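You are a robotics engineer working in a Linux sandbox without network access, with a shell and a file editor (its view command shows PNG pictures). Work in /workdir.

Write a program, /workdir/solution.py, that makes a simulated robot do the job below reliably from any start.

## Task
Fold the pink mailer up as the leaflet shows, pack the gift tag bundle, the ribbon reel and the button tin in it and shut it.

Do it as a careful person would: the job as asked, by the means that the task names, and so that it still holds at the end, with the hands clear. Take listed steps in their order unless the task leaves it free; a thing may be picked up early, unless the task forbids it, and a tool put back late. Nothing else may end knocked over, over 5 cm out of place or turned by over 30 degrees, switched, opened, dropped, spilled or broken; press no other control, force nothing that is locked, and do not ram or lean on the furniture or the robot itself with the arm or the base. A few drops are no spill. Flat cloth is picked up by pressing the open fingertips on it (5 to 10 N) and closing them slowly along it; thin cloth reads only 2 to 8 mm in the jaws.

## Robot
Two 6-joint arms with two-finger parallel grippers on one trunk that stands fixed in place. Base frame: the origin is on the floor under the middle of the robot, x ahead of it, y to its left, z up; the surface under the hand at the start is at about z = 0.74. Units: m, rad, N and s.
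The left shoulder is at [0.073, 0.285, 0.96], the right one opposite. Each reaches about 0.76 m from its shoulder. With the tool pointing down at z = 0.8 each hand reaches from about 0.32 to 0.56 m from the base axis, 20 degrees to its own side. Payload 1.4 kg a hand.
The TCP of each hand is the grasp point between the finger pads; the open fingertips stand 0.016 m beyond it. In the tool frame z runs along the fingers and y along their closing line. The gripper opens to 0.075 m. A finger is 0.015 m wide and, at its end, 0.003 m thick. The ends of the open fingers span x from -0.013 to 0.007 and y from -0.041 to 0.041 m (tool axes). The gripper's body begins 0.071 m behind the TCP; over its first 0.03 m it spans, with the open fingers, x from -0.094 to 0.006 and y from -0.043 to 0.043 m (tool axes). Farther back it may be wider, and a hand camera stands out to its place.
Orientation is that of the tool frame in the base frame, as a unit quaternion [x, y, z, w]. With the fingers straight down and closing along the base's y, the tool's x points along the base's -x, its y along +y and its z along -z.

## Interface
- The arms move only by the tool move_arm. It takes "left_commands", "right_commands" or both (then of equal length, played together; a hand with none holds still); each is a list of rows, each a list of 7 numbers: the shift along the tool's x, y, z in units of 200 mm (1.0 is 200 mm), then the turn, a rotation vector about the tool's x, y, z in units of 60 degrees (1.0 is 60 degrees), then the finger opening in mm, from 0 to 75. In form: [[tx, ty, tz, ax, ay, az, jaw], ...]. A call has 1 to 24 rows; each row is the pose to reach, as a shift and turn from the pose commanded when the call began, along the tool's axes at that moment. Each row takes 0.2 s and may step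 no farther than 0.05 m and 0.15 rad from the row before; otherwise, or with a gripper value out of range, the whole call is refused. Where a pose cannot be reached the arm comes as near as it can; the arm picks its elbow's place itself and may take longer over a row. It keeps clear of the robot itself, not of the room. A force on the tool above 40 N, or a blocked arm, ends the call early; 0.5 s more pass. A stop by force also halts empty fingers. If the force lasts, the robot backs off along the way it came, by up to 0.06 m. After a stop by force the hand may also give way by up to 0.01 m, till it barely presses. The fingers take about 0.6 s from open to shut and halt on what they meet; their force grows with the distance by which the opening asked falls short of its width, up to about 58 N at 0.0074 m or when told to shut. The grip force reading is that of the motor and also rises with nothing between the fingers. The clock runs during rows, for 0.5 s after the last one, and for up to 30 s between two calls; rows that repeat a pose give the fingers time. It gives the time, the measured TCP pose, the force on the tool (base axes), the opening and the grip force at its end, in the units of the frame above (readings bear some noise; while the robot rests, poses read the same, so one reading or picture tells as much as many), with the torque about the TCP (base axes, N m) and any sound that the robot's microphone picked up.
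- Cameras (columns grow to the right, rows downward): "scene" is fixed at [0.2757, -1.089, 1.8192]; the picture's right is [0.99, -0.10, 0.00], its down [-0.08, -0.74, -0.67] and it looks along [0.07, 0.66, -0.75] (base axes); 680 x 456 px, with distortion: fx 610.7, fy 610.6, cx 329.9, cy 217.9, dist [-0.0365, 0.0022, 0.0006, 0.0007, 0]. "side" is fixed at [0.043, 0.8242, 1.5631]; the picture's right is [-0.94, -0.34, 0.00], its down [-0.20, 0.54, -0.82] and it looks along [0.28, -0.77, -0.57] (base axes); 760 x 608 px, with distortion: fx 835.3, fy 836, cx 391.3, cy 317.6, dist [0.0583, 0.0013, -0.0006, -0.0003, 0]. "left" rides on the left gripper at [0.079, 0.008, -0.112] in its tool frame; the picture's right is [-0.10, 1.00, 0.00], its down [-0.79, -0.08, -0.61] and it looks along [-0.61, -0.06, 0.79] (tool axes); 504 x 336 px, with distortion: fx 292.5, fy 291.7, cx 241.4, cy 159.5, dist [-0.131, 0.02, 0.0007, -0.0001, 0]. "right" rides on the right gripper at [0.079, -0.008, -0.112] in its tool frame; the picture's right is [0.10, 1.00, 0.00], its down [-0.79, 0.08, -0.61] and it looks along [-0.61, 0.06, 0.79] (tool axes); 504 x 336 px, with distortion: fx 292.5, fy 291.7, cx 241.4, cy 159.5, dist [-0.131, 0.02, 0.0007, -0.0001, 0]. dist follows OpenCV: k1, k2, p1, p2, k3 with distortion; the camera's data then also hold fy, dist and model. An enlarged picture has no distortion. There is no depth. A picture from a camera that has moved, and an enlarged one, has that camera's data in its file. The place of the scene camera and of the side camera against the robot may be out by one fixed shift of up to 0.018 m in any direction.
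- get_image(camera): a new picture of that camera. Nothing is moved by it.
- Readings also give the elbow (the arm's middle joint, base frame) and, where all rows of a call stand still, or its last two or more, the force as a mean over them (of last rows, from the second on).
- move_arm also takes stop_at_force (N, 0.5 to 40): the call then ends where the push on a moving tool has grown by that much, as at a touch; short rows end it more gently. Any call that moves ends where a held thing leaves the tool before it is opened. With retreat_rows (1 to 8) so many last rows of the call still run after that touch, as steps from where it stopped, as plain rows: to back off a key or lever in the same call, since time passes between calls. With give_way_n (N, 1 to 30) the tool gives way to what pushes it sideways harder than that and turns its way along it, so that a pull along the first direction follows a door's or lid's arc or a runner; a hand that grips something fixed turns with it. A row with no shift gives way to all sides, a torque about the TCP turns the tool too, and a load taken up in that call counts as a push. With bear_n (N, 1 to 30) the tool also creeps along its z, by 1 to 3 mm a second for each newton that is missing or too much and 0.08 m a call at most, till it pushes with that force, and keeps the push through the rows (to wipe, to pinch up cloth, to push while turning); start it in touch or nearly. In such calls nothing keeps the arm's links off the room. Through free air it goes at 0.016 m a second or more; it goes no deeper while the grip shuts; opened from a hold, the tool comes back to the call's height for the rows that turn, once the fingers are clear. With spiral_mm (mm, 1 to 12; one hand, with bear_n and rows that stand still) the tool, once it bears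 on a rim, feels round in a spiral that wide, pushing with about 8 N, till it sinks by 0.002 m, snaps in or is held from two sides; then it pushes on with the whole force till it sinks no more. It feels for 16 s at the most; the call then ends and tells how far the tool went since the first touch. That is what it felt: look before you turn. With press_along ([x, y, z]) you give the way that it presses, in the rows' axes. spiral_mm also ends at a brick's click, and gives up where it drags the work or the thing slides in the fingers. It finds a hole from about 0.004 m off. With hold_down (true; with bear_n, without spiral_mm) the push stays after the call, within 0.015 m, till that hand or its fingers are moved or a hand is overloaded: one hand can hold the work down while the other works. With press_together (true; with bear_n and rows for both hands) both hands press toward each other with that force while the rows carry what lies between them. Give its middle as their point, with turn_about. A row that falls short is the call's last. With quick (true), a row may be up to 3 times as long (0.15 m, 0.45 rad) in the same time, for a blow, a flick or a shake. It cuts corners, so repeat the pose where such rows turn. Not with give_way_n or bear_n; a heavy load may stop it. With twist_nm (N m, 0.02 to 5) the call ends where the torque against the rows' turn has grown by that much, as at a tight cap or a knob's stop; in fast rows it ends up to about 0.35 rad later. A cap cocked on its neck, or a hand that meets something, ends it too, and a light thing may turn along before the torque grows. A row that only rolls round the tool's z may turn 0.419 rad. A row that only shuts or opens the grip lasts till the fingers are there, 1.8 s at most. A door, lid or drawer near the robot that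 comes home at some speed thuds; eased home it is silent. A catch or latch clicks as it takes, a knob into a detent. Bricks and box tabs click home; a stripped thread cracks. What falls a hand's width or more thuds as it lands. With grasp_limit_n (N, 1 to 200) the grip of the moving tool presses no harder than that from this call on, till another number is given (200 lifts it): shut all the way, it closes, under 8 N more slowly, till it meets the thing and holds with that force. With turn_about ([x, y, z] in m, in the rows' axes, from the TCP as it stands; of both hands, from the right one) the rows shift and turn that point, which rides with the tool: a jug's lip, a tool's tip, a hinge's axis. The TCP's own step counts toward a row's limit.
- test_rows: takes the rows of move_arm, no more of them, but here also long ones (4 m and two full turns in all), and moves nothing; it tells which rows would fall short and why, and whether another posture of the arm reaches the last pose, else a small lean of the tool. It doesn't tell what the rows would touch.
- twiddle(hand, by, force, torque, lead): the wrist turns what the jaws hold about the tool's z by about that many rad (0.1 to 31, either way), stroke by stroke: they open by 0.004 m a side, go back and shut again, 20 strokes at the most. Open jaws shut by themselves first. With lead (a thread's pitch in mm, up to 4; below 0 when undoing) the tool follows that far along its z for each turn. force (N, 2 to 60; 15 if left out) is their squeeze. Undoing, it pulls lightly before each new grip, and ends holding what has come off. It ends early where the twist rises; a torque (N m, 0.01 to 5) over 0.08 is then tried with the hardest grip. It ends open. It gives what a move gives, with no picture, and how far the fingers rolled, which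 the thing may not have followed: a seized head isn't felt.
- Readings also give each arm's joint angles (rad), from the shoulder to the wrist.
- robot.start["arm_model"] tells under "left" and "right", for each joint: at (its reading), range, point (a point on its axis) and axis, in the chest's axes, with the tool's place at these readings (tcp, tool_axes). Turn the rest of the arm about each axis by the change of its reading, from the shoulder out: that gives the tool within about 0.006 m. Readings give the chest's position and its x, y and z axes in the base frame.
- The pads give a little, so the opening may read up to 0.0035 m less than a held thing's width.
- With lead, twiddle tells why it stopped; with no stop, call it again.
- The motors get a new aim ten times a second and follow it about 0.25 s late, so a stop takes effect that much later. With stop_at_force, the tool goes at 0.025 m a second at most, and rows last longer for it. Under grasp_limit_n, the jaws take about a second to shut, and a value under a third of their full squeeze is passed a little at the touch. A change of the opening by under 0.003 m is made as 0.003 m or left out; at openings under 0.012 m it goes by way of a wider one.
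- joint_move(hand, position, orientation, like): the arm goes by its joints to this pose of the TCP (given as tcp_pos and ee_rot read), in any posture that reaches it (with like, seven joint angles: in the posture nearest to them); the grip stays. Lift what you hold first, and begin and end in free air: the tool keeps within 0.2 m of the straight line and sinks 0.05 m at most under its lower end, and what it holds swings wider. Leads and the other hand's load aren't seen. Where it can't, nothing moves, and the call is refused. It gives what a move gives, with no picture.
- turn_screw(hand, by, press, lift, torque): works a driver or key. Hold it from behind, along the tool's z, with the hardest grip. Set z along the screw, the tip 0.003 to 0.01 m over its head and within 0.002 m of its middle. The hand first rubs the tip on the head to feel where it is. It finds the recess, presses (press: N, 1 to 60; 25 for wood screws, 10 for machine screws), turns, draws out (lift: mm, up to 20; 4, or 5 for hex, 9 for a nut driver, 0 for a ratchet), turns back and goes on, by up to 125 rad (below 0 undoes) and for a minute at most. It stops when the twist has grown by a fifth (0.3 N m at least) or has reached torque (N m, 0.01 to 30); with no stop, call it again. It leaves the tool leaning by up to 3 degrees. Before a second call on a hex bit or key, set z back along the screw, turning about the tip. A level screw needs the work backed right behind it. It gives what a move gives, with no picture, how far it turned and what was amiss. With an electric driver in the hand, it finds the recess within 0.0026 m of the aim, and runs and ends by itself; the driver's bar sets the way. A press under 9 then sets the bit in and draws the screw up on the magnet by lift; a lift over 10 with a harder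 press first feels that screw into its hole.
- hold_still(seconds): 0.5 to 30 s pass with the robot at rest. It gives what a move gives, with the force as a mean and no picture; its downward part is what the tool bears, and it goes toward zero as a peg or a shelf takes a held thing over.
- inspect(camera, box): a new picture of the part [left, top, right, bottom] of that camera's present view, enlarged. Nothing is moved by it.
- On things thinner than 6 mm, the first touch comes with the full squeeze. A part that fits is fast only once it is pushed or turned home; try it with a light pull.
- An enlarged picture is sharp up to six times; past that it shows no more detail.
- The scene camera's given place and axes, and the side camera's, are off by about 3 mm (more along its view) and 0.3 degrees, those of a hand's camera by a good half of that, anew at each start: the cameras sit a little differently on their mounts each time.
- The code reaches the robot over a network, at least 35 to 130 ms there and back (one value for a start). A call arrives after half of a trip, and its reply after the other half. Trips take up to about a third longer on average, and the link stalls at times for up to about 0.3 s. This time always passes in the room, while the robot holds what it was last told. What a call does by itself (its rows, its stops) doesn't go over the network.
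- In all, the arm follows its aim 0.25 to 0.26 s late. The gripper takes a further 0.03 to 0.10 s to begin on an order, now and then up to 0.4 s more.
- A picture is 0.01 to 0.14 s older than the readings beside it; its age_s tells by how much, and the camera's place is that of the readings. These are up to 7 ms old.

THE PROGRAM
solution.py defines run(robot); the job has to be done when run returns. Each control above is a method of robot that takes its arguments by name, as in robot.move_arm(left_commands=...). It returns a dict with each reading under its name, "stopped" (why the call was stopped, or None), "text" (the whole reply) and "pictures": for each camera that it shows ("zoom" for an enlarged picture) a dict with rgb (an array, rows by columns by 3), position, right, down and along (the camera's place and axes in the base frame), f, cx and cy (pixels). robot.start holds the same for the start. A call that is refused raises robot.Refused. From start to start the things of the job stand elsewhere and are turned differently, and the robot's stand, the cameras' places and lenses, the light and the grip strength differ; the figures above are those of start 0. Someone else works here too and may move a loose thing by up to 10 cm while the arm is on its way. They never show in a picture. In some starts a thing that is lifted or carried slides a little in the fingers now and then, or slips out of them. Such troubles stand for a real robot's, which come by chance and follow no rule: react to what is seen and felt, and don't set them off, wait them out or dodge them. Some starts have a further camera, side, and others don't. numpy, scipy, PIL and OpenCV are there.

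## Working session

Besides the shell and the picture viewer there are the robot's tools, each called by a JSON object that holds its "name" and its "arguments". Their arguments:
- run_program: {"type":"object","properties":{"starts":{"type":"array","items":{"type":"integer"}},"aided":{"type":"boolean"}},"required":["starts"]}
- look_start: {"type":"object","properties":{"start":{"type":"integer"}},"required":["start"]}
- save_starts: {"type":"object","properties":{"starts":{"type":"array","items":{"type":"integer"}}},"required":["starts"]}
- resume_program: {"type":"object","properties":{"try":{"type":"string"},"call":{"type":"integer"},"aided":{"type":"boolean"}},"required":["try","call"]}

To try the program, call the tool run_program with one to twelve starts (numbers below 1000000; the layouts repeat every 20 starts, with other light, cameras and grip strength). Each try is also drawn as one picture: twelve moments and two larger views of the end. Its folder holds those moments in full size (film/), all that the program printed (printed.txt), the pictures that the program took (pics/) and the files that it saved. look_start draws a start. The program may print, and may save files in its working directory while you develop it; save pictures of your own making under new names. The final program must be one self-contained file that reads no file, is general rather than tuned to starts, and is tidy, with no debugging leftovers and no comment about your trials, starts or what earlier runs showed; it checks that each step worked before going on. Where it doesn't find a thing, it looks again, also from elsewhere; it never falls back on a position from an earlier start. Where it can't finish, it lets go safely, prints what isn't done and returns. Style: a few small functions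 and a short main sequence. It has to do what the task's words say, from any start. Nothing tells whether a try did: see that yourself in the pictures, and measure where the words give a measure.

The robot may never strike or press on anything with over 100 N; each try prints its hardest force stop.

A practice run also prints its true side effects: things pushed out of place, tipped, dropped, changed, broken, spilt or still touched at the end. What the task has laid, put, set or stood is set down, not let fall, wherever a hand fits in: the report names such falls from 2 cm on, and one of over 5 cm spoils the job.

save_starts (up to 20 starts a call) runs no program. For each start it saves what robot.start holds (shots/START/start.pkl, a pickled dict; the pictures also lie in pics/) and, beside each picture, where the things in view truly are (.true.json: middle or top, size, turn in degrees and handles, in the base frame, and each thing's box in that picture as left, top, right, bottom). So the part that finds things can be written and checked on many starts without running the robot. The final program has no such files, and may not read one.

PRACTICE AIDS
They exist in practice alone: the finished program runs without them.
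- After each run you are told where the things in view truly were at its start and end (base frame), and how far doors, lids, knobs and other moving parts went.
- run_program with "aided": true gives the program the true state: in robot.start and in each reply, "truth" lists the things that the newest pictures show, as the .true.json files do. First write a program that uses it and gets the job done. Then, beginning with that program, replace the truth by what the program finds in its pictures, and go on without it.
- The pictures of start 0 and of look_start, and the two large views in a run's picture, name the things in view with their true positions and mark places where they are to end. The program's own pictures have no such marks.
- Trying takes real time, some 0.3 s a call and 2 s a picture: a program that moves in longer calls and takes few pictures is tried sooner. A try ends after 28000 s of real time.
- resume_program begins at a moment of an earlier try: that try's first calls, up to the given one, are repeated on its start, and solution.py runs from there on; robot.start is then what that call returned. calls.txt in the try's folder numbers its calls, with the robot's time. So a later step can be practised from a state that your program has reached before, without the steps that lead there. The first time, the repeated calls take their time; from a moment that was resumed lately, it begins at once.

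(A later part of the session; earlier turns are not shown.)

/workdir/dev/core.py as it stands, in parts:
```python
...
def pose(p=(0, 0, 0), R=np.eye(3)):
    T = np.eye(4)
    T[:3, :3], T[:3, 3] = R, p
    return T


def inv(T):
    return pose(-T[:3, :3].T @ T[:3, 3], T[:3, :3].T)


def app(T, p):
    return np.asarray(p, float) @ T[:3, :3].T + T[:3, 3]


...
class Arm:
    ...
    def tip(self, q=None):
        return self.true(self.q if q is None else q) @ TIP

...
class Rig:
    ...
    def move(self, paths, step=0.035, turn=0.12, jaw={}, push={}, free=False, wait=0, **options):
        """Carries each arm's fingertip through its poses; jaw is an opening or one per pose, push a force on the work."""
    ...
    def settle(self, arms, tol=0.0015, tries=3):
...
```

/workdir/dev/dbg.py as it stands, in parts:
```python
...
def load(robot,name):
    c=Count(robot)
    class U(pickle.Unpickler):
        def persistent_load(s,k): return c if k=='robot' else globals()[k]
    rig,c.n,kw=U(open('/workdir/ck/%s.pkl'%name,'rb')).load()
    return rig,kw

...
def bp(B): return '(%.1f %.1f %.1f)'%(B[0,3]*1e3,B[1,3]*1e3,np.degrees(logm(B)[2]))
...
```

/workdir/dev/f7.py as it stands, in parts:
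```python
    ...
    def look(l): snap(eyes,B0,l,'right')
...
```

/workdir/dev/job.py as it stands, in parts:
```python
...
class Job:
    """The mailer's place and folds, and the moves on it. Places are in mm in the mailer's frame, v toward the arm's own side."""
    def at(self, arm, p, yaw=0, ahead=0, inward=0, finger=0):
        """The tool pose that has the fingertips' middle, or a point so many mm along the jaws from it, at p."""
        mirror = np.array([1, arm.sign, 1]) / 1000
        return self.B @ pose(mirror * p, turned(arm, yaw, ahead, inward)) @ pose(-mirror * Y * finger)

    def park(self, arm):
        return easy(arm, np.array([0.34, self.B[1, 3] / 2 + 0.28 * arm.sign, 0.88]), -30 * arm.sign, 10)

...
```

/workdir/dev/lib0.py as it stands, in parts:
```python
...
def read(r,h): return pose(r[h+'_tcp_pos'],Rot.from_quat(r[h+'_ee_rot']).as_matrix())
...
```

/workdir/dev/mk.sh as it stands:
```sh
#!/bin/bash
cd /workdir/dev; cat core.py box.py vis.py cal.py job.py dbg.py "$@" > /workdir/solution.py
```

```bash
cd /workdir; cat dev/vis.py dev/cal.py dev/geo.py dev/off.py dev/mont.py dev/e10.py dev/f4.py dev/f5.py
```

```text
def within(outline, p):
    """Which of the points p lie inside a polygon."""
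    a = np.array(outline) / 1000
    b = np.roll(a, -1, 0)
    y = p[:, 1:2]
    x = a[:, 0] + (y - a[:, 1]) * (b[:, 0] - a[:, 0]) / (b[:, 1] - a[:, 1] + 1e-12)
    return (((a[:, 1] > y) != (b[:, 1] > y)) & (p[:, :1] < x)).sum(1) % 2 == 1


def rim(outline, step=0.004):
    """Points along a polygon and their outward normals."""
    corners = np.array(outline) / 1000
    P, N = [], []
    for a, b in zip(corners, np.roll(corners, -1, 0)):
        n = int(np.linalg.norm(b - a) / step)
        P += [a + (b - a) * (i + 0.5) / n for i in range(n)]
        N += [unit([(b - a)[1], (a - b)[0]])] * n if n else []
    P, N = np.array(P), np.array(N)
    N[within(outline, P + 1e-4 * N)] *= -1
    return np.c_[P, 0 * P[:, 0]], np.c_[N, 0 * N[:, 0]]


def make_rims():
    """Per panel: rim points, their normals, and which of them lie on a crease."""
    rims = {}
    for name, panel in PANELS.items():
        P, N = rim(panel[3])
        crease = np.any([within(other[3], P + 0.0005 * N) for other in PANELS.values()], 0)
        rims[name] = P, N, crease
    return rims


RIMS = make_rims()


def hangs_on(name, hinge):
    return name is not None and (name == hinge or hangs_on(PANELS[name][0], hinge))


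def first_hit(eye, P, F):
    """How far along the rays from eye to P (1 at P) the nearest panel lies."""
    best = np.full(len(P), np.inf)
    for name, T in F.items():
        e, p = app(inv(T), eye), app(inv(T), P)
        t = (e[2] - CARD / 2) / (e[2] - p[:, 2] + 1e-12)
        hit = (t > 0) & within(PANELS[name][3], e + t[:, None] * (p - e))
        best[hit] = np.minimum(best[hit], t[hit])
    return best


def edges_seen(eye, B, angles):
    """The card's edges that show from eye: panel, place, normal, and whether more card lies behind them."""
    F = {name: B @ T for name, T in frames(angles).items()}
    parts = []
    for name, T in F.items():
        P, N, crease = RIMS[name]
        e = app(inv(T), eye)
        P = P + Z * CARD * (e[2] > 0)
        square = np.abs(e[2] - P[:, 2]) > 0.12 * np.linalg.norm(e - P, axis=1)
        parts.append((np.full(len(P), name, object), app(T, P), N @ T[:3, :3].T, np.cross(Z, N) @ T[:3, :3].T, crease, square))
    names, P, N, along, crease, square = (np.concatenate(x) for x in zip(*parts))
    far = np.linalg.norm(P - eye, axis=1)
    across = np.cross(along, P - eye)
    shown = (first_hit(eye, P - 0.002 * N, F) - 1) * far > -0.004
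    N = across * (np.sign((across * N).sum(1)) / np.linalg.norm(across, axis=1))[:, None]
    beyond = first_hit(eye, P + 0.004 * N, F)
    backed = np.isfinite(beyond)
    keep = square & shown & ~(backed & (crease | ((beyond - 1) * far < 0.008)))
    return names[keep], P[keep], N[keep], backed[keep]


def redness(rgb):
    f = cv2.GaussianBlur(rgb.astype(np.float32), (0, 0), 0.7)
    return f[..., 0] - f[..., 1]


def pink(rgb):
    """Where a picture shows the mailer's colour."""
    r, g, b = np.moveaxis(cv2.GaussianBlur(rgb.astype(np.float32), (0, 0), 1.0), -1, 0)
    return (r - g > 0.12 * r + 4) & (r - g < 0.5 * r) & (b - g > -0.3 * (r - g)) & (b < r)


def carried(cam, T):
    """The camera after the rigid motion T."""
    return {**cam, 'position': app(T, cam['position']), **{k: T[:3, :3] @ cam[k] for k in ('right', 'down', 'along')}}


def ahead(cam, P):
    V = P - cam['position']
    return V @ cam['along'] > 0.6 * np.linalg.norm(V, axis=-1)


def sample(image, u):
    u = u.astype(np.float32)
    return cv2.remap(image, u[..., 0], u[..., 1], cv2.INTER_LINEAR, borderValue=np.nan)


def match_edges(cam, B, angles, reach):
    """Looks across each expected edge for the real one. Per edge point: its panel, its place,
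    the direction across it, the shift found (m), whether one was found, and the size of a pixel there."""
    names, P, N, backed = edges_seen(cam['position'], B, angles)
    H, W = cam['red'].shape
    keep = ahead(cam, P) & (np.abs(project(cam, P) - [W / 2, H / 2]) < [W / 2 - 3, H / 2 - 3]).all(1)
    if keep.sum() < 5:
        return None
    names, P, N, backed = names[keep], P[keep], N[keep], backed[keep]
    pixel = np.maximum((P - cam['position']) @ cam['along'] / cam['f'], 0.0004)
    s = np.arange(-reach - 0.004, reach + 0.004, 0.0003)
    profile = sample(cam['red'], project(cam, P[:, None] + N[:, None] * s[:, None]))
    k = int(np.clip(np.median(pixel) * 1.5 / 0.0003, 2, 8))
    inner, outer, s = profile[:, :-2 * k], profile[:, 2 * k:], s[k:-k]
    step = np.nan_to_num(np.where(backed[:, None], np.abs(inner - outer), inner - outer) / (np.maximum(inner, outer).clip(0) + 12))
    best = np.argmax(step * (1 - 0.5 * (s / (reach + 0.001)) ** 2).clip(0) * (np.nan_to_num(inner) > 0.3 * cam['level']), 1)
    near = (np.abs(np.arange(len(s)) - best[:, None]) <= k) * np.nan_to_num(np.abs(inner - outer)) ** 3
    found = step[np.arange(len(P)), best] > np.where(backed, 0.12, 0.25)
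    return names, P, N, near @ s / (near.sum(1) + 1e-9), found, pixel


def fit_mailer(cams, B, angles, loose, slack=(0.01, 0.1), reaches=(0.012, 0.008, 0.005, 0.003, 0.002)):
    """Fits the mailer's place and its loose hinges {name: doubt in degrees} to the pictures. Each camera may be off by
    its 'doubt'. Gives the place, the angles, the cameras' corrections and information, and the share of each panel's edge found."""
    hinges = list(loose)
    m = 3 + len(hinges)
    sigma = np.r_[slack[0], slack[0], slack[1], np.radians([loose[h] for h in hinges]),
                  np.concatenate([np.repeat(c['doubt'], 3) for c in cams])]
    x = np.zeros(len(sigma))

    def state():
        return (nudge(np.r_[x[:2], 0, 0, 0, x[2]], B[:3, 3]) @ B,
                {**angles, **{h: angles.get(h, 0) + np.degrees(d) for h, d in zip(hinges, x[3:])}},
                [nudge(x[m + 6 * i:m + 6 * i + 6], c['pivot']) for i, c in enumerate(cams)])
    for reach in reaches:
        place, now, shifts = state()
        F, rows = frames(now), []
        for i, (cam, shift) in enumerate(zip(cams, shifts)):
            seen = match_edges(carried(cam, shift), place, now, reach)
            if seen is None:
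                continue
            names, P, N, d, found, pixel = seen
            J = np.zeros((len(P), len(x)))
            J[:, :2], J[:, 2] = N[:, :2], np.cross(P - place[:3, 3], N)[:, 2]
            for j, h in enumerate(hinges):
                T, (_, at, out, _) = place @ F[h], PANELS[h]
                moved = np.isin(names, [n for n in PANELS if hangs_on(n, h)])
                J[:, 3 + j] = moved * (np.cross(P - app(T, np.r_[at, 1.5] / 1000), N) @ T[:3, :3] @ np.cross([*out, 0], Z))
            J[:, m + 6 * i:m + 6 * i + 6] = -np.c_[N, np.cross(P - app(shift, cam['pivot']), N)]
            rows.append((names, J, d + J @ x, found, pixel))
        if not rows:
            return B, angles, shifts, np.diag(sigma ** -2), {}
        names, J, d, found, pixel = (np.concatenate(r) for r in zip(*rows))
        scale = np.maximum(reach / 4, 0.0003 + 0.5 * pixel)
        for _ in range(6):
            w = found / (1 + ((d - J @ x) / scale) ** 2) ** 2 / (2 * scale) ** 2
            info = J.T @ (J * w[:, None]) + np.diag(sigma ** -2)
            x = np.linalg.solve(info, J.T @ (w * d))
    good = found & (np.abs(d - J @ x) < 2 * scale)
    return (*state(), info, {n: (good[names == n].sum(), (names == n).sum()) for n in set(names)})


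def table_map(cam, image, xs, ys, z):
    """The picture laid out on a level plane: rows run along x, columns along y; NaN where it isn't seen."""
    P = np.stack([*np.meshgrid(xs, ys, indexing='ij'), np.full((len(xs), len(ys)), z)], -1)
    return sample(image.astype(np.float32), np.where(ahead(cam, P)[..., None], project(cam, P), -9))


def find_blank(cams, near=None):
    """The flat blank's rough place, by its colour and outline."""
    cell, n = 0.004, 70
    centre, span, turns = ((0.42, 0, 0), (0.3, 0.4), np.arange(-180, 180, 4)) if near is None else (
        near[:3, 3], (0.13, 0.13), np.degrees(logm(near)[2]) + np.arange(-40, 41, 2))
    xs, ys = (c + np.arange(-s - n * cell, s + n * cell, cell) for c, s in zip(centre, span))
    score = 0
    for cam in cams:
        mask = np.where(pink(cam['rgb']), 1, np.where(cam['rgb'].max(2) < 55, -0.15, -0.6))
        score = score + np.nan_to_num(table_map(cam, mask, xs, ys, TABLE + CARD))
    best = (-np.inf,)
    for turn in turns:
        shape = np.zeros((2 * n + 1, 2 * n + 1), np.float32)
        for panel in PANELS.values():
            p = np.array(panel[3]) / 1000 / cell @ rot(Z, turn)[:2, :2].T + n
            cv2.fillPoly(shape, [np.int32(p[:, ::-1] * 16)], 1, shift=4)
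        shape = 1.6 * shape - 0.6 * cv2.dilate(shape, np.ones((9, 9)))
        _, value, _, (j, i) = cv2.minMaxLoc(cv2.matchTemplate(score.astype(np.float32), shape, cv2.TM_CCORR))
        best = max(best, (value / shape.clip(0).sum(), xs[i + n], ys[j + n], turn))
    return pose([best[1], best[2], TABLE], rot(Z, best[3])), best[0]


def prepared(cam, doubt, pivot):
    cam = {**cam, **{k: np.array(cam[k], float) for k in ('position', 'right', 'down', 'along')}}
    red, mask = redness(cam['rgb']), pink(cam['rgb'])
    return {**cam, 'red': red, 'level': np.median(red[mask]) if mask.any() else 40, 'doubt': doubt, 'pivot': pivot}


TABLE = 0.74
def heading(B):
    return np.degrees(logm(B)[2])


def tilted(yaw, ahead=0, left=0):
    """Fingers down, turned by yaw, then pointing so many degrees ahead and to the left."""
    return rot(-Y, ahead) @ rot(X, left) @ rot(Z, yaw) @ DOWN


def easy(arm, p, yaw=0, lean=0):
    """The fingertip at p, leaning away from the shoulder by lean degrees, or more where the reach asks for it."""
    out = np.r_[(p - arm.points[0])[:2], 0]
    lean = np.clip((np.linalg.norm(out) + 0.5 * (p[2] - TABLE) - 0.44) / 0.0042, lean, 55)
    return pose(p, rot(np.cross(out, Z), lean) @ rot(Z, yaw) @ DOWN)


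class Eyes:
    """The cameras, and what their pictures of the flat blank tell about the arms' true joint angles."""

    def __init__(self, rig):
        self.rig = rig
        self.fixed = {k: prepared(c, (0.012, 0.006), c['position']) for k, c in rig.robot.start['pictures'].items() if k not in SIDES}
        self.shift = {k: np.eye(4) for k in self.fixed}
        self.views, self.places = [], []

    def hand(self, arm, doubt=(0.002, 0.008)):
        reply = self.rig.robot.get_image(camera=arm.side)
        self.last = reply
        cam = prepared(reply['pictures'][arm.side], doubt, None)
        cam = carried(cam, arm.true(arm.q) @ arm.mount @ inv(arm.read))
        return {**cam, 'pivot': cam['position']}

    def zoom(self, name, P, doubt=(0.001, 0.001)):
        """An enlarged picture, from a fixed camera, of the points P."""
        cam = self.fixed[name]
        size = np.array(cam['red'].shape[::-1])
        u = project(carried(cam, self.shift[name]), P).clip(0, size)
        if np.ptp(u, axis=0).min() < 20:
            return None
        self.last = self.rig.robot.inspect(camera=name, box=[int(x) for x in (*u.min(0), *u.max(0))])
        cam = carried(prepared(self.last['pictures']['zoom'], doubt, None), self.shift[name])
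        return {**cam, 'pivot': cam['position']}

    def sight(self, arm):
        """Notes where the hand's camera truly is against the flat blank."""
        cam = self.hand(arm, (0.015, 0.06))
        B = self.places[-1]
        for guess in (B, find_blank([cam], B)[0]):
            _, _, (shift,), info, share = fit_mailer([cam], guess, {}, {}, (1e-6, 1e-6), (0.025, 0.016, 0.01, 0.006, 0.004, 0.002, 0.002))
            good, every = np.sum([(0, 1), *share.values()], 0)
            print('   sight', arm.side, good, every)
            if good > 50 and good > 0.5 * every:
                T = inv(guess) @ shift @ arm.true(arm.q) @ arm.mount
                turn = np.kron(np.eye(2), guess[:3, :3])
                doubt = turn.T @ np.linalg.inv(info)[3:, 3:] @ turn + np.diag(np.repeat([0.0007, 0.003], 3) ** 2)
                self.views.append((arm, arm.q, len(self.places) - 1, T, app(inv(guess) @ shift, cam['pivot']), np.linalg.inv(np.linalg.cholesky(doubt))))
                return True
        return False

    def calibrate(self):
        """Finds the joints' offsets, the cameras' seats and the blank's places that best explain all sights."""
        arms, start = self.rig.arms, list(self.places)
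        sigma = np.r_[np.tile(np.r_[0.01, 0.012, 0.012, 0.05, 0.04, 0.03, 0.012, 0.012, 0.008, [0.0016] * 3, [0.003] * 3], 2), np.tile([0.03, 0.03, 0.1], len(start))]

        def misfit(x):
            x = x * sigma
            for arm, part in zip(arms, x[:30].reshape(2, 15)):
                arm.offset, arm.seat, arm.mount = part[:6], part[6:9], nudge(part[9:], np.array([0.079, 0, -0.112]))
            self.places = [nudge(np.r_[d[:2], 0, 0, 0, d[2]], B[:3, 3]) @ B for d, B in zip(x[30:].reshape(-1, 3), start)]
            out = [x / sigma]
            for arm, q, k, T, pivot, weight in self.views:
                D = inv(self.places[k]) @ arm.true(q) @ arm.mount @ inv(T)
                out.append(weight @ np.r_[app(D, pivot) - pivot, logm(D)])
            return np.concatenate(out)
        r = misfit(least_squares(misfit, np.zeros(len(sigma)), loss='soft_l1', f_scale=2).x)
        print('   calib', [(np.degrees(a.offset).round(1).tolist(), (a.seat * 1000).round().tolist()) for a in arms], r[len(sigma):].reshape(-1, 6).std(1).round(1), bp(self.places[-1]))
        for arm in arms:
            arm.goal = arm.tip()
        return self.places[-1]


def survey(rig, eyes, B, views):
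    """Looks at the flat blank from several sides with both hands and gives its place."""
    eyes.places.append(B)
    for p, yaw, lean, left in views:
        poses = {}
        for a in rig.arms:
            T = easy(a, B[:3, 3] + np.multiply(p, [1, a.sign, 1]) / 1000, yaw * a.sign, lean)
            poses[a] = about(T[:3, 3], rot(X, -left * a.sign)) @ T
        rig.move(poses, free=True)
        for a in rig.arms:
            eyes.sight(a)
        B = eyes.calibrate()
    return B


def drag(rig, B, target):
    """Slides the flat blank over the table under two fingertips."""
    def spots(T, z):
        return {a: easy(a, app(T, [0.02, 0.105 * a.sign, z]), 0, 25) for a in rig.arms}
    press = {a: -4 * Z for a in rig.arms}
    rig.move(spots(B, 0.03), jaw={a: 0 for a in rig.arms}, free=True)
    rig.move(spots(B, 0.003), step=0.01)
    rig.move(spots(B, 0.003), push=press)
    steps = [spots(T, 0.003) for T in divide(B, [target], 0.015, 0.1)]
    way = {a: unit((steps[-1][a] - a.goal)[:3, 3] + 1e-6) for a in rig.arms}
    rig.move({a: [s[a] for s in steps] for a in rig.arms}, push={a: press[a] + 1.5 * way[a] for a in rig.arms})
    p = [a.tip()[:3, 3] for a in rig.arms]
    rig.move(spots(target, 0.04))
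    v = unit((p[0] - p[1]) * [1, 1, 0])
    return pose(np.r_[(p[0] + p[1])[:2] / 2, TABLE], np.c_[np.cross(v, Z), v, Z]) @ pose([-0.02, 0, 0])
def line(a,b,r,n): return [[*(np.array(a,float)+(np.array(b,float)-a)*s),r] for s in np.linspace(0,1,n)]
def tool_spheres(jaw,sign):
    S=[]
    for s in(1,-1):
        for z in(1.5,5,9,14,20,27,35,44,54,64,73):
            r=np.interp(z,[0,28,55,75],[3,6.5,15,22])/2;back=np.interp(z,[0,28,55,66,73],[-7.5,-31,-55,-70,-98]);y=s*(jaw/2+r)
            S+=line([6-r,y,-z],[back+r,y,-z],r,int((6-back)/(2.2*r))+2)
    nf=len(S)
    for x in(-82,-57,-31,-6):
        for y in(-30,0,30): S.append([x,y,-95,13])
    S+=line([-44,0,-125],[-44,0,-195],29,4)+[[-84,0,-118,15]]+line([-10,0,-144],[80,8*sign,-144],6,8)+[[88,8*sign,-142,17]]
    return np.array(S)/1000,nf
def spheres(a,q,jaw):
    T,P,A=a.chain(q);T=T@TIP;S,nf=tool_spheres(jaw,a.sign);S[:,:3]=app(T,S[:,:3])
    W=app(T,[-.044,0,-.184]);out=A[4]*np.sign(A[4]@(P[4]-W))
    f=unit(P[2]-P[3])
    E=line(W+out*.045,W+out*.075,0.03,2)+line(P[3]-A[3]*.012,P[3]+A[3]*.012,.034,2)+line(P[3]+f*.04,P[2],.035,7)
    lab=['finger']*nf+['rail']*12+['cyl']*5+['cam']*9+['j5']*2+['j4']*2+['fore']*7
    return np.vstack([S,E]),lab
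def clearance(S1,S2):
    D=np.linalg.norm(S1[:,None,:3]-S2[None,:,:3],axis=2)-S1[:,None,3]-S2[None,:,3]
    i,j=np.unravel_index(D.argmin(),D.shape);return D[i,j],i,j
def panel_dist(S,B,ang):
    out={}
    for n,F in frames(ang).items():
        p=app(inv(B@F),S[:,:3])*1000;poly=np.array(PANELS[n][3],np.float32)
        d=np.array([max(0,-cv2.pointPolygonTest(poly,(float(a),float(b)),True)) for a,b in p[:,:2]])
        out[n]=np.hypot(d,p[:,2]-1.5)-1.5-S[:,3]*1000
    return out
def check(rig,B,poses,ang={},label='',near=12):
    """poses {arm:(T,jaw)}"""
    SS={};s=label
    for a,(T,jaw) in poses.items():
        q,e=a.ik(T,np.radians([-40*a.sign,50,90,40,90,0]),tool=TIP);S,lab=spheres(a,q,jaw);SS[a]=S
        s+=' | %s'%a.side[0].upper()
        if e[0]>.001 or e[1]>.02: s+=' UNREACH(%.0fmm %.0fdeg)'%(e[0]*1e3,np.degrees(e[1]))
        m=np.degrees(np.minimum(q-a.range[:,0],a.range[:,1]-q));
        if m.min()<18: s+=' J%d:%.0f'%(m.argmin()+1,m.min())
        h=(S[:,2]-S[:,3]-.74)*1000;h[:lab.index('rail')//2][:8]=99;k=[i for i in range(len(S)) if lab[i]!='finger'];i=k[h[k].argmin()]
        if h[i]<30: s+=' table:%s %.0f'%(lab[i],h[i])
        d=(np.hypot(np.maximum(S[:,0]-.15,0),np.maximum(np.abs(S[:,2]-.895)-.025,0))-S[:,3])*1000
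        if d.min()<35: s+=' slab:%s %.0f'%(lab[d.argmin()],d.min())
        for n,d in panel_dist(S,B,ang).items():
            i=d.argmin()
            if d[i]<near: s+=' %s:%s@%.0f %.0f'%(n,lab[i],-1000*app(inv(T),S[i,:3])[2],d[i])
    if len(SS)==2:
        d,i,j=clearance(*SS.values());s+=' || arms %.0f %s/%s'%(d*1000,lab[i],lab[j])
    print(s)
for f in('core','box','vis','cal','job','dbg','geo'): exec(open('/workdir/dev/%s.py'%f).read())
class FakeRobot:
    start=pickle.load(open('/workdir/shots/1/start.pkl','rb'));Refused=None
rig=Rig(FakeRobot);L,R=rig.arms
import sys,cv2,numpy as np
def mont(files,out,cols,scale=1.0,labels=None):
    ims=[cv2.imread(f) if isinstance(f,str) else f for f in files]
    h=max(i.shape[0] for i in ims);w=max(i.shape[1] for i in ims)
    rows=(len(ims)+cols-1)//cols
    M=np.zeros((rows*h,cols*w,3),np.uint8)
    for k,i in enumerate(ims):
        i=i.copy()
        if labels: cv2.putText(i,str(labels[k]),(5,20),0,0.7,(0,255,255),2)
        M[k//cols*h:k//cols*h+i.shape[0],k%cols*w:k%cols*w+i.shape[1]]=i
    M=cv2.resize(M,None,fx=scale,fy=scale,interpolation=cv2.INTER_AREA)
    cv2.imwrite(out,M)
if __name__=='__main__':
    mont(sys.argv[4:],sys.argv[1],int(sys.argv[2]),float(sys.argv[3]),[f.split('/')[-1][:-4] for f in sys.argv[4:]])
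def run(robot):
    rig=Rig(Count(robot));eyes=Eyes(rig);L,R=rig.arms;Bt=truth_box(robot.start);print('true',bp(Bt))
    B,v=find_blank(eyes.fixed.values());print(bp(B),v)
    rig.move({a:easy(a,np.array([.31,B[1,3]/2+.17*a.sign,.93])) for a in rig.arms},free=True)
    B=survey(rig,eyes,B,[((-40,110,130),-20,10,0),((0,110,80),-70,20,0)])
    x0=float(np.clip(Bt[0,3]+.02,.345,.41))
    B=drag(rig,B,pose([x0,0,TABLE]));print('dragged',bp(B))
    B=survey(rig,eyes,B,[((-30,110,80),0,0,40),((-40,120,70),35,0,0),((40,100,50),0,35,0),((-60,100,70),-90,5,15),((-20,150,100),0,10,0),((0,70,40),-40,40,0)])
    print('true',bp(truth_box(eyes.last)))
    save(rig,'cal%d'%(Bt[0,3]*1000+.5),eyes=eyes,B=B,Bt=[Bt,truth_box(eyes.last)])
def run(robot):
    rig,kw=load(robot,'std405');B=kw['B'];eyes=kw['eyes'];L,R=rig.arms;RB=B[:3,:3]
    at=lambda w:[0,w/2,0]
    P=lambda z,tl,w:B@put([-22,-140,z],flipR((0,-1),-1,0,tl),at(w))
    def rep(l,w):
        where(rig,B,R,l,at(R.width));print('      outer',(app(inv(B)@R.tip(),[0,-R.width/2000,0])*1000).round(1),'grip',rig.reply['right_gripper_force'],'tau',rig.reply['right_wrist_torque'],'dq',np.degrees(R.qc-R.q).round(1))
    def close(l): snap(eyes,B,l,'right')
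    rig.move({L:easy(L,np.array([.33,.25,.9])),R:P(60,-5,75)},jaw={L:0,R:75},free=True)
    rig.move({R:P(14,-5,75)},free=True)
    rig.settle([R]);rep('hover',75)
    save(rig,'s0',B=B,eyes=eyes)
    N=18
    rig.move({R:P(2,-5,75)},step=0.006)
    rig.move({R:P(2,-5,75)},push={R:force_at(-N*Z,at(75))});rep('press',75);close('press')
    rig.move({R:P(2,-5,64)},push={R:force_at(-N*Z,at(64))},jaw={R:0},wait=3,grasp_limit_n=16);rep('squeeze',68);close('sq')
    for ts in((-4,-3,-2,0,3,6),(10,14,18,22),(26,30,34,38),(42,46,50)):
        rig.move({R:[P(2,t,64-t*.1) for t in ts]},push={R:force_at(-N*Z,at(62))});rep(ts[-1],64);close(ts[-1])
        if R.width<45: return
    rig.move({R:P(2,50,75)},jaw={R:75},wait=2);rep('open',75)
    rig.move({R:P(60,35,75)})
    snap(eyes,B,'rel','scene')
    save(rig,'s1',B=B,eyes=eyes)
def run(robot):
    rig,kw=load(robot,'s0');B0=kw['B'];eyes=kw['eyes'];L,R=rig.arms;resync(rig,robot,49)
    Bt0=pose([.422,.006,.74])
    rig.move({R:B0@put([-22,-170,70],flipR((0,-1),-1,0,10))},jaw={R:40},grasp_limit_n=30)
    out=np.array([0,-1,0.])
    def W(a,rho): return np.array([-10,-153.3,1.5])+rho*(out*cs(a)[0]+Z*cs(a)[1])
    def look(l):
        snap(eyes,B0,l,'right');return tbox(eyes,B0,Bt0),sum(angles(eyes.last).get(k,0) for k in('Rin','Rto','Rou'))
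    def rep(l): where(rig,B,R,l);print('      grip',rig.reply['right_gripper_force'],'tau',rig.reply['right_wrist_torque'],'dq',np.degrees(R.qc-R.q).round(1))
    B,a=look('start')
    for tl0,tl1 in((-30,-20),(-25,5),(-10,30)):
        mis=90+tl0-a;rho=24;Rm=flipR((0,-1),-1,0,tl0)
        w=abs(51-rho)*abs(cs(mis)[1])+17
        p=W(a,(rho+51)/2)+Rm[:,2]*(51-rho)/2*cs(mis)[0]
        low=p[2]-(w/2+3)*abs(cs(tl0)[1]);p=p-Rm[:,2]*max(0,1-low)/-Rm[2,2]
        G=B@put(p,Rm)
        rig.move({R:G@pose([0,0,-.035])},jaw={R:w},free=True);rig.move({R:G},step=.012);rep('in')
        A=lambda tl:B@put(W(90+tl,rho),flipR((0,-1),-1,0,tl))
        rig.move({R:A(tl0)},jaw={R:0},wait=4,step=.004);rep('shut');look('shut')
        rig.move({R:[A(t) for t in np.arange(tl0+5,tl1+1,5)]});rep('folded');look('folded')
        rig.move({R:A(tl1)},jaw={R:50},wait=2)
        rig.move({R:A(tl1)@pose([0,0,-.05])})
        B,a=look('rest')
    save(rig,'s2',B=B,eyes=eyes)
```

```bash
cd /workdir; ls runs | tail -15; cat runs/031_start1/printed.txt; ls runs/031_start1 runs/031_start1/pics runs/031_start1/film; cat runs/026_start1/printed.txt
```

```text
019_start1
020_start1
020_start13
020_start7
021_start1
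022_start1
023_start1
024_start1
025_start1
026_start1
027_start1
028_start1
029_start1
030_start1
031_start1
[look] box (369.0 1.0 0.0) tilt 0 z 2 
     fit-true (0.4 0.4 0.1) moved (0.5 0.5 -0.1) tipfix [[-0.4, -0.8, -1.3]] [ 82 183]
   hover r tip [-74.8 -39.9   9.1] err [-1.4  0.1  0.4] F [-1.8 -3.5  1.2] w75.0
   squeeze r tip [-72.8 -38.6  -0.5] err [-2.9  1.4  0.4] F [-4.1 -1.4 20.8] w67.2
   up r tip [-49.4 -33.5   2.3] err [ 14.4   6.5 -15.8] F [ 0.2 -1.  16.4] w0.0
[up] box (363.0 3.0 -1.0) tilt 0 z 1 fr=15
False
[look] box (363.0 3.0 -1.0) tilt 0 z 2 fr=15
     fit-true (-0.0 0.2 0.3) moved (-6.4 1.8 -0.7) tipfix [[-0.1, -0.7, 0.6]] [152 223]
   hover r tip [ -14.  -173.9    8.4] err [ 1.   0.5 -0.3] F [ 0.3 -0.9  1.5] w74.8
   squeeze r tip [ -13.4 -180.2   -0.3] err [ 1.6 -9.3  0.7] F [ 0.9 -1.  22.7] w62.0
   up r tip [  -9.4 -153.4    2.9] err [  5.6   9.3 -17.7] F [-1.5 -0.6 15.7] w0.0
[up] box (364.0 -3.0 0.0) tilt 0 z 2 Rin=5 fr=15
False
[look] box (364.0 -2.0 0.0) tilt 0 z 2 Rin=5 Rto=1 fr=15
     fit-true (0.2 -1.4 -0.0) moved (1.3 -6.6 0.6) tipfix [[-0.1, 0.3, 0.5]] [127 199]
   hover l tip [-15.5 174.2   9. ] err [-0.5 -0.1  0.3] F [ 2.  -0.5 -3.5] w74.8
   squeeze l tip [-12.3 179.7  -1.6] err [ 2.7  8.9 -0.7] F [-3.1  0.3 21.9] w64.8
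   up l tip [-12.  168.1  17.6] err [ 3.   5.4 -3.1] F [-3.1  5.5 19.9] w54.2
[up] box (364.0 -3.0 0.0) tilt 0 z 2 Lin=40 Lto=3 Rin=5 Rto=1 fr=15
True
[look] box (365.0 -10.0 1.0) tilt 0 z 2 Lin=16 Lto=1 Rin=5 Rto=1
     fit-true (-1.1 -0.1 -0.2) moved (-0.4 -6.7 0.9) tipfix [[1.3, -1.6, 0.8], [0.1, 1.5, -1.0]] [416 613]
CHECKPOINT g1 call 80
[look] box (365.0 -10.0 1.0) tilt 0 z 2 Lin=16 Rin=5 Rto=1 fr=15
     fit-true (1.1 -0.2 -0.1) moved (2.2 -0.1 0.1) tipfix [[-0.3, -0.2, 1.1]] [127 281]
   hover r tip [  70.7 -105.2    9.4] err [-0.7  0.8  0.6] F [ 6.4  3.3 -2.7] w73.4
   squeeze r tip [  77.4 -103.5    0.3] err [9.5 2.5 1.2] F [ 4.5  1.9 15.5] w56.2
   up r tip [  39.1 -102.4    0.8] err [-14.2   3.6 -24.7] F [ 2.1  2.  11.4] w0.0
[up] box (368.0 -10.0 1.0) tilt 0 z 2 Lin=16 Lto=1 Rin=5 Rto=1 fr=15
False
[look] box (364.0 -12.0 0.0) tilt 0 z 2 Lin=16 Lto=1 Rin=5 Rto=1 fr=15
     fit-true (-0.2 -1.6 -0.0) moved (-2.3 -3.5 -0.9) tipfix [[1.5, -2.8, 0.7], [-0.9, 2.2, 0.3]] [383 591]
CHECKPOINT g2 call 95
runs/031_start1:
calls.txt
film
film.png
look042.pkl
look054.pkl
look066.pkl
look080.pkl
look083.pkl
look095.pkl
pics
printed.txt
solution.py

runs/031_start1/film:
00_36s.png
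01_42s.png
02_56s.png
03_62s.png
04_69s.png
05_74s.png
06_84s.png
07_90s.png
08_100s.png
09_107s.png
10_120s.png
11_123s.png

runs/031_start1/pics:
047_right.json
047_right.png
052_right.json
052_right.png
061_right.json
061_right.png
067_right.json
067_right.png
075_right.json
075_right.png
082_left.json
082_left.png
093_left.json
093_left.png
097_left.json
097_left.png
098_right.json
098_right.png
102_right.json
102_right.png
112_right.json
112_right.png
115_left.json
115_left.png
116_right.json
116_right.png
   hover r tip [ -18.9 -139.    14.5] err [2.9 1.  0.4] F [ 5.   1.4 -2.7] w75.0
      outer [ -19.4 -213.7    7.8] grip 0.0 tau [0.03, 0.11, 0.0] dq [ 0.1 -1.4  0.4 -1.   0.6 -0.2]
CHECKPOINT s0 call 35
   press r tip [ -19.6 -141.9    0.9] err [ 2.9 -1.7  0.3] F [ 1.   4.1 24.1] w74.4
      outer [ -18.6 -216.2   -2.9] grip 0.1 tau [-0.7, 0.48, -0.04] dq [-0.8  6.3  3.  -3.2  5.1 -1.4]
[press] box (422.0 6.0 0.0) tilt 0 z 2 
   squeeze r tip [ -18.5 -151.2   -0.4] err [ 3.7 -9.2 -0.6] F [-1.4 -1.8 21.3] w59.8
      outer [ -18.  -210.9   -2.5] grip 8.9 tau [-0.06, 0.26, 0.22] dq [-0.   5.8  2.1 -2.2  2.2  0.7]
[sq] box (422.0 2.0 0.0) tilt 0 z 2 Rto=1
   6 r tip [ -19.2 -150.2    0.2] err [ 3.1 -7.  -1.3] F [-2.4 -4.4 21. ] w57.2
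      outer [ -18.7 -206.9    7.9] grip 11.2 tau [0.62, 0.23, 0.28] dq [ 0.6  5.6  1.9 -3.5  2.6  2.5]
[6] box (422.0 2.0 0.0) tilt 0 z 2 Rin=6 Rto=6
   22 r tip [ -18.1 -150.8    1.3] err [ 4.  -6.4 -1.7] F [-3.2 -4.6 20. ] w52.8
      outer [ -18.  -199.2   22.5] grip 9.4 tau [0.44, 0.31, 0.21] dq [ 0.5  5.8  1.2 -6.7 -2.3  4.1]
[22] box (422.0 2.0 0.0) tilt 0 z 2 Rin=22 Rto=8
   38 r tip [ -16.8 -149.3    1.1] err [ 5.1 -5.5 -3.3] F [-2.9 -5.6 20.5] w51.2
      outer [ -17.1 -189.1   33.3] grip 10.2 tau [0.25, 0.41, 0.17] dq [  0.7   6.    0.2 -11.1  -5.6   5.6]
[38] box (422.0 2.0 0.0) tilt 0 z 2 Rin=42 Rto=4
   50 r tip [ -15.3 -149.2    0.8] err [ 6.5 -5.8 -6.1] F [-16.7 -18.8  26.9] w47.2
      outer [ -15.7 -180.3   36.3] grip 16.5 tau [1.39, -1.27, -0.14] dq [  1.2   7.   -1.7 -12.7  -6.4   7.5]
[50] box (421.0 6.0 1.0) tilt 0 z 2 Rin=53
STOP stopped in row 2 (right hand): the force on the tool passed its limit at 50 N (the readings are from after the stop); the commanded pose is now the measured one []
Traceback (most recent call last):
  File "solution.py", line 711, in run
    rig.move({R:P(2,50,75)},jaw={R:75},wait=2);rep('open',75)
    ~~~~~~~~^^^^^^^^^^^^^^^^^^^^^^^^^^^^^^^^^^
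  File "solution.py", line 241, in move
    ok = self.play(commands, **options)
  File "solution.py", line 220, in play
    raise Failed('a move was cut short')
<run_path>.Failed: a move was cut short
```

```bash
cd /workdir; python3 dev/mont.py /tmp/m.png 3 0.9 runs/031_start1/pics/{047_right,052_right,061_right,067_right,082_left,102_right,112_right,115_left,116_right}.png; cat runs/031_start1/calls.txt | tail -62 | cut -c1-200 | head -70
```

```text
34 42.3 s move_arm
35 43.3 s move_arm
36 44.9 s move_arm
37 45.0 s get_image
38 45.0 s get_image
39 46.9 s move_arm
40 49.3 s move_arm
41 50.3 s move_arm
42 50.3 s get_image
43 51.2 s move_arm
44 52.2 s move_arm
45 53.2 s move_arm
46 54.1 s move_arm
47 55.9 s move_arm
48 61.8 s move_arm
49 61.8 s get_image
50 63.1 s move_arm
51 65.1 s move_arm
52 68.5 s move_arm
53 69.5 s move_arm
54 69.6 s get_image
55 70.6 s move_arm
56 71.5 s move_arm
57 72.3 s move_arm
58 74.1 s move_arm
59 79.2 s move_arm
60 79.4 s get_image
61 80.7 s move_arm
62 82.5 s move_arm
63 84.3 s move_arm
64 86.0 s move_arm
65 87.0 s move_arm
66 87.1 s get_image
67 88.0 s move_arm
68 89.2 s move_arm
69 90.1 s move_arm
70 91.1 s move_arm
71 92.1 s move_arm
72 93.1 s move_arm
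73 94.9 s move_arm
74 99.7 s move_arm
75 99.8 s get_image
76 100.6 s move_arm
77 102.4 s move_arm
78 104.2 s move_arm
79 104.3 s get_image
80 104.3 s get_image
81 107.1 s move_arm
82 108.0 s move_arm
83 108.1 s get_image
84 109.0 s move_arm
85 110.0 s move_arm
86 111.0 s move_arm
87 111.7 s move_arm
88 113.5 s move_arm
89 118.9 s move_arm
90 119.7 s move_arm
91 119.8 s get_image
92 120.7 s move_arm
93 122.9 s move_arm
94 123.0 s get_image
95 123.1 s get_image
```

View /tmp/m.png

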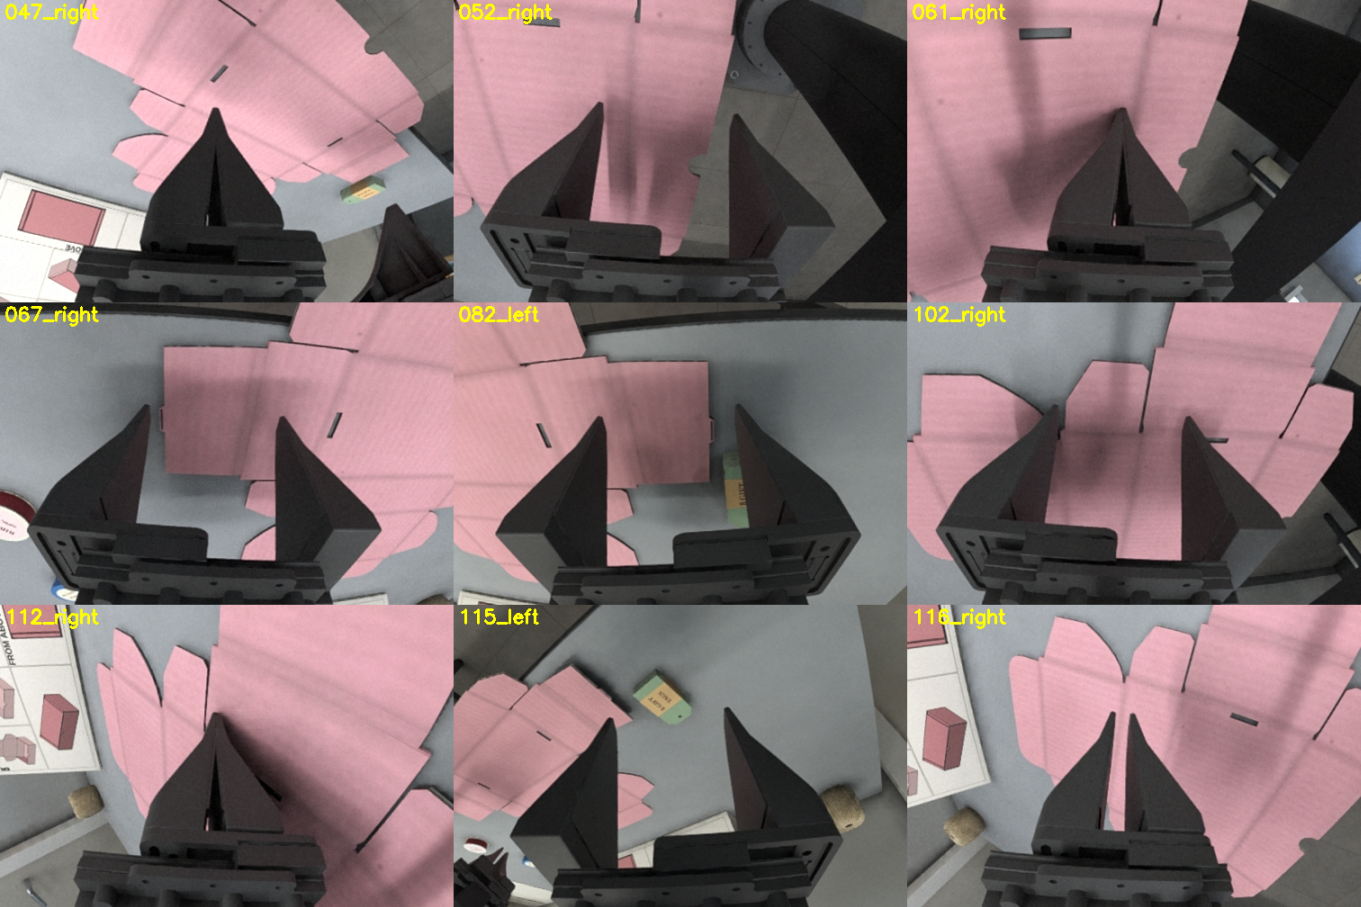

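View /workdir/start0/pics/000_scene.png

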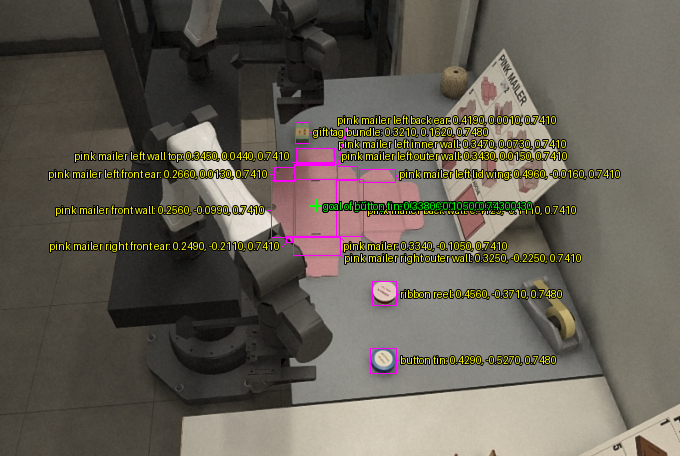

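```bash
cd /workdir; cat >> dev/dbg.py <<'E'
def variant():
    f='/workdir/ck/count';n=int(open(f).read());open(f,'w').write(str(n+1));return n
def job_from(robot,name):
    rig,kw=load(robot,name);job=Job();job.rig,job.eyes,job.B,job.angles=rig,kw['eyes'],kw['B'],{}
    job.gauge=pose((kw['B']-kw['Bt'][-1])[:3,3]);return job
E
cat > dev/g2.py <<'E'
def flip(self, arm, p, yaw, way, side, width, tilt, N, S, t0):
    def place(z, t, w):
        return self.at(arm, (*p, z), yaw, *np.multiply(way, t), finger=side * w / 2)
    def press(T):
        F = -N * Z
        return np.r_[F, np.cross(T[:3, 1] * arm.sign * side * width / 2000, F)]
    rig, wide = self.rig, min(width + 7, 75)
    rig.move({arm: [place(60, t0, wide),place(25, t0, wide)]}, jaw={arm: wide}, free=True)
    self.look([arm])
    rig.move({arm: place(12, t0, wide)})
    rig.settle([arm])
    rig.move({arm: place(2, t0, wide)}, step=0.006)
    rig.move({arm: place(2, t0, wide)}, push={arm: press})
    def rep(l):
        T=inv(self.B)@arm.tip()
        print('   ',l,'inner',(app(T,[0,arm.sign*side*arm.width/2000,0])*1e3).round(1),'outer',(app(T,[0,-arm.sign*side*arm.width/2000,0])*1e3).round(1),'w%.1f'%arm.width,'g',rig.reply[arm.side+'_gripper_force'],'F',arm.force.round())
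    rep('press')
    rig.move({arm: place(2, t0, width)}, push={arm: press}, jaw={arm: 0}, wait=1, grasp_limit_n=S)
    rep('squeeze')
    rig.move({arm: [place(2, t, width - t / 8) for t in (-1, *np.linspace(5, tilt, int((tilt-5)/7.5)+2))]}, turn=0.14, push={arm: press},wait=1)
    rep('up')
    held = arm.width
    rig.move({arm: arm.goal}, push={arm: press}, jaw={arm: held + 8})
    rig.move({arm: [arm.goal @ pose([0, 0, -0.03]), place(70, tilt / 2, width)]}, step=0.02)
def run(robot):
    job=job_from(robot,'std382');rig=job.rig;L,R=rig.arms
    v=[(26,12,-4),(26,18,-4),(26,8,-4),(26,12,-6)][variant()];print(v,bp(job.B))
    rig.move({L:job.park(L)},free=True)
    flip(job,R,(-36,40),90,(-1,0),1,68,30,*v)
    flip(job,R,(35,106),90,(1,0),-1,66,45,*v)
    flip(job,R,(-15,137),0,(0,-1),-1,68,36,*v)
    rig.move({R:job.park(R)},free=True)
    flip(job,L,(-15,137),0,(0,-1),-1,68,36,*v)
    rig.move({L:job.park(L)},free=True)
    job.look([L])
E
echo 0 > ck/count; dev/mk.sh g2.py
```

```text
(no output)
```

{"name": "resume_program", "arguments": {"try": "020_start13", "call": 30, "aided": true}}

```text
start 13: the program crashed; ended at 43 s after 2 calls; force stops 0; side effects: none; picture: runs/032_start13/film.png
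truly, at the start (base frame, m): pink mailer middle [0.382, 0.0, 0.741], turned -118.0 degrees; gift tag bundle middle [0.508, 0.306, 0.748], turned 60.0 degrees; pink mailer inside top [0.386, -0.002, 0.743], turned -118.0 degrees; ribbon reel middle [0.377, -0.276, 0.748], turned -35.0 degrees; button tin middle [0.462, -0.257, 0.748], turned 83.0 degrees; pink mailer front wall middle [0.314, 0.037, 0.741], turned to 0.0 degrees (shut 90.0, open 0.0); pink mailer left front ear middle [0.368, 0.135, 0.741], turned to -0.0 degrees (shut 90.0, open 0.0); pink mailer right inner wall middle [0.297, -0.158, 0.741], turned to 0.0 degrees (shut 90.0, open 0.0); pink mailer right back ear middle [0.397, -0.135, 0.741], turned to 0.0 degrees (shut 90.0, open 0.0); pink mailer right wall top middle [0.311, -0.132, 0.741], turned to 0.0 degrees (shut 90.0, open 0.0); pink mailer left outer wall middle [0.439, 0.105, 0.741], turned to -0.0 degrees (shut 90.0, open 0.0); pink mailer right lid wing middle [0.471, -0.163, 0.741], turned to 0.0 degrees (shut 90.0, open 0.0); pink mailer right outer wall middle [0.325, -0.106, 0.741], turned to -0.0 degrees (shut 90.0, open 0.0); pink mailer left wall top middle [0.453, 0.132, 0.741], turned to -0.0 degrees (shut 90.0, open 0.0); pink mailer right front ear middle [0.262, -0.063, 0.741], turned to -0.0 degrees (shut 90.0, open 0.0); pink mailer left inner wall middle [0.467, 0.157, 0.741], turned to 0.0 degrees (shut 90.0, open 0.0)
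truly, at the end (base frame, m): pink mailer middle [0.398, 0.008, 0.742], turned -100.0 degrees; gift tag bundle middle [0.508, 0.306, 0.748], turned 60.0 degrees; pink mailer inside top [0.402, 0.008, 0.743], turned -100.0 degrees; ribbon reel middle [0.377, -0.276, 0.748], turned -35.0 degrees; button tin middle [0.462, -0.257, 0.748], turned 83.0 degrees; pink mailer front wall middle [0.321, 0.022, 0.742], turned to 0.1 degrees (shut 90.0, open 0.0); pink mailer right front ear middle [0.303, -0.089, 0.742], turned to 0.1 degrees (shut 90.0, open 0.0); pink mailer right outer wall middle [0.377, -0.11, 0.742], turned to -0.0 degrees (shut 90.0, open 0.0); pink mailer right wall top middle [0.372, -0.139, 0.742], turned to 0.2 degrees (shut 90.0, open 0.0); pink mailer right inner wall middle [0.367, -0.168, 0.742], turned to -0.0 degrees (shut 90.0, open 0.0); pink mailer left front ear middle [0.342, 0.132, 0.742], turned to 0.1 degrees (shut 90.0, open 0.0); pink mailer back wall middle [0.475, -0.005, 0.742], turned to 0.0 degrees (shut 90.0, open 0.0); pink mailer right back ear middle [0.454, -0.116, 0.742], turned to 0.1 degrees (shut 90.0, open 0.0); pink mailer left outer wall middle [0.419, 0.126, 0.742], turned to -0.0 degrees (shut 90.0, open 0.0); pink mailer left inner wall middle [0.429, 0.184, 0.742], turned to 0.0 degrees (shut 90.0, open 0.0); pink mailer left wall top middle [0.424, 0.156, 0.742], turned to 0.1 degrees (shut 90.0, open 0.0)
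truly, parts that move: pink mailer front wall turns from 90 (shut) to 0 (open) degrees: 0 at the start, 0 to 0.1 on the way, 0.1 at the end; pink mailer left front ear turns from 90 (shut) to 0 (open) degrees: -0 at the start, -0 to 0.1 on the way, 0.1 at the end; pink mailer right inner wall turns from 90 (shut) to 0 (open) degrees: 0 at the start, 0 to 0 on the way, -0 at the end; pink mailer right back ear turns from 90 (shut) to 0 (open) degrees: 0 at the start, 0 to 0.1 on the way, 0.1 at the end; pink mailer right wall top turns from 90 (shut) to 0 (open) degrees: 0 at the start, 0 to 0.2 on the way, 0.2 at the end; pink mailer left outer wall turns from 90 (shut) to 0 (open) degrees: -0 at the start, -0 to -0 on the way, -0 at the end; pink mailer right lid wing turns from 90 (shut) to 0 (open) degrees: 0 at the start, 0 to 0 on the way, 0 at the end; pink mailer right outer wall turns from 90 (shut) to 0 (open) degrees: -0 at the start, -0 to -0 on the way, -0 at the end
(26, 12, -4) (402.1 8.4 -9.9)
Traceback (most recent call last):
  File "solution.py", line 822, in run
    flip(job,R,(-36,40),90,(-1,0),1,68,30,*v)
    ~~~~^^^^^^^^^^^^^^^^^^^^^^^^^^^^^^^^^^^^^
  File "solution.py", line 802, in flip
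    self.look([arm])
    ^^^^^^^^^
AttributeError: 'Job' object has no attribute 'look'
```

```bash
cd /workdir; echo "Job.look=aided_look" >> dev/dbg.py; echo 0 > ck/count; dev/mk.sh g2.py
```

```text
(no output)
```

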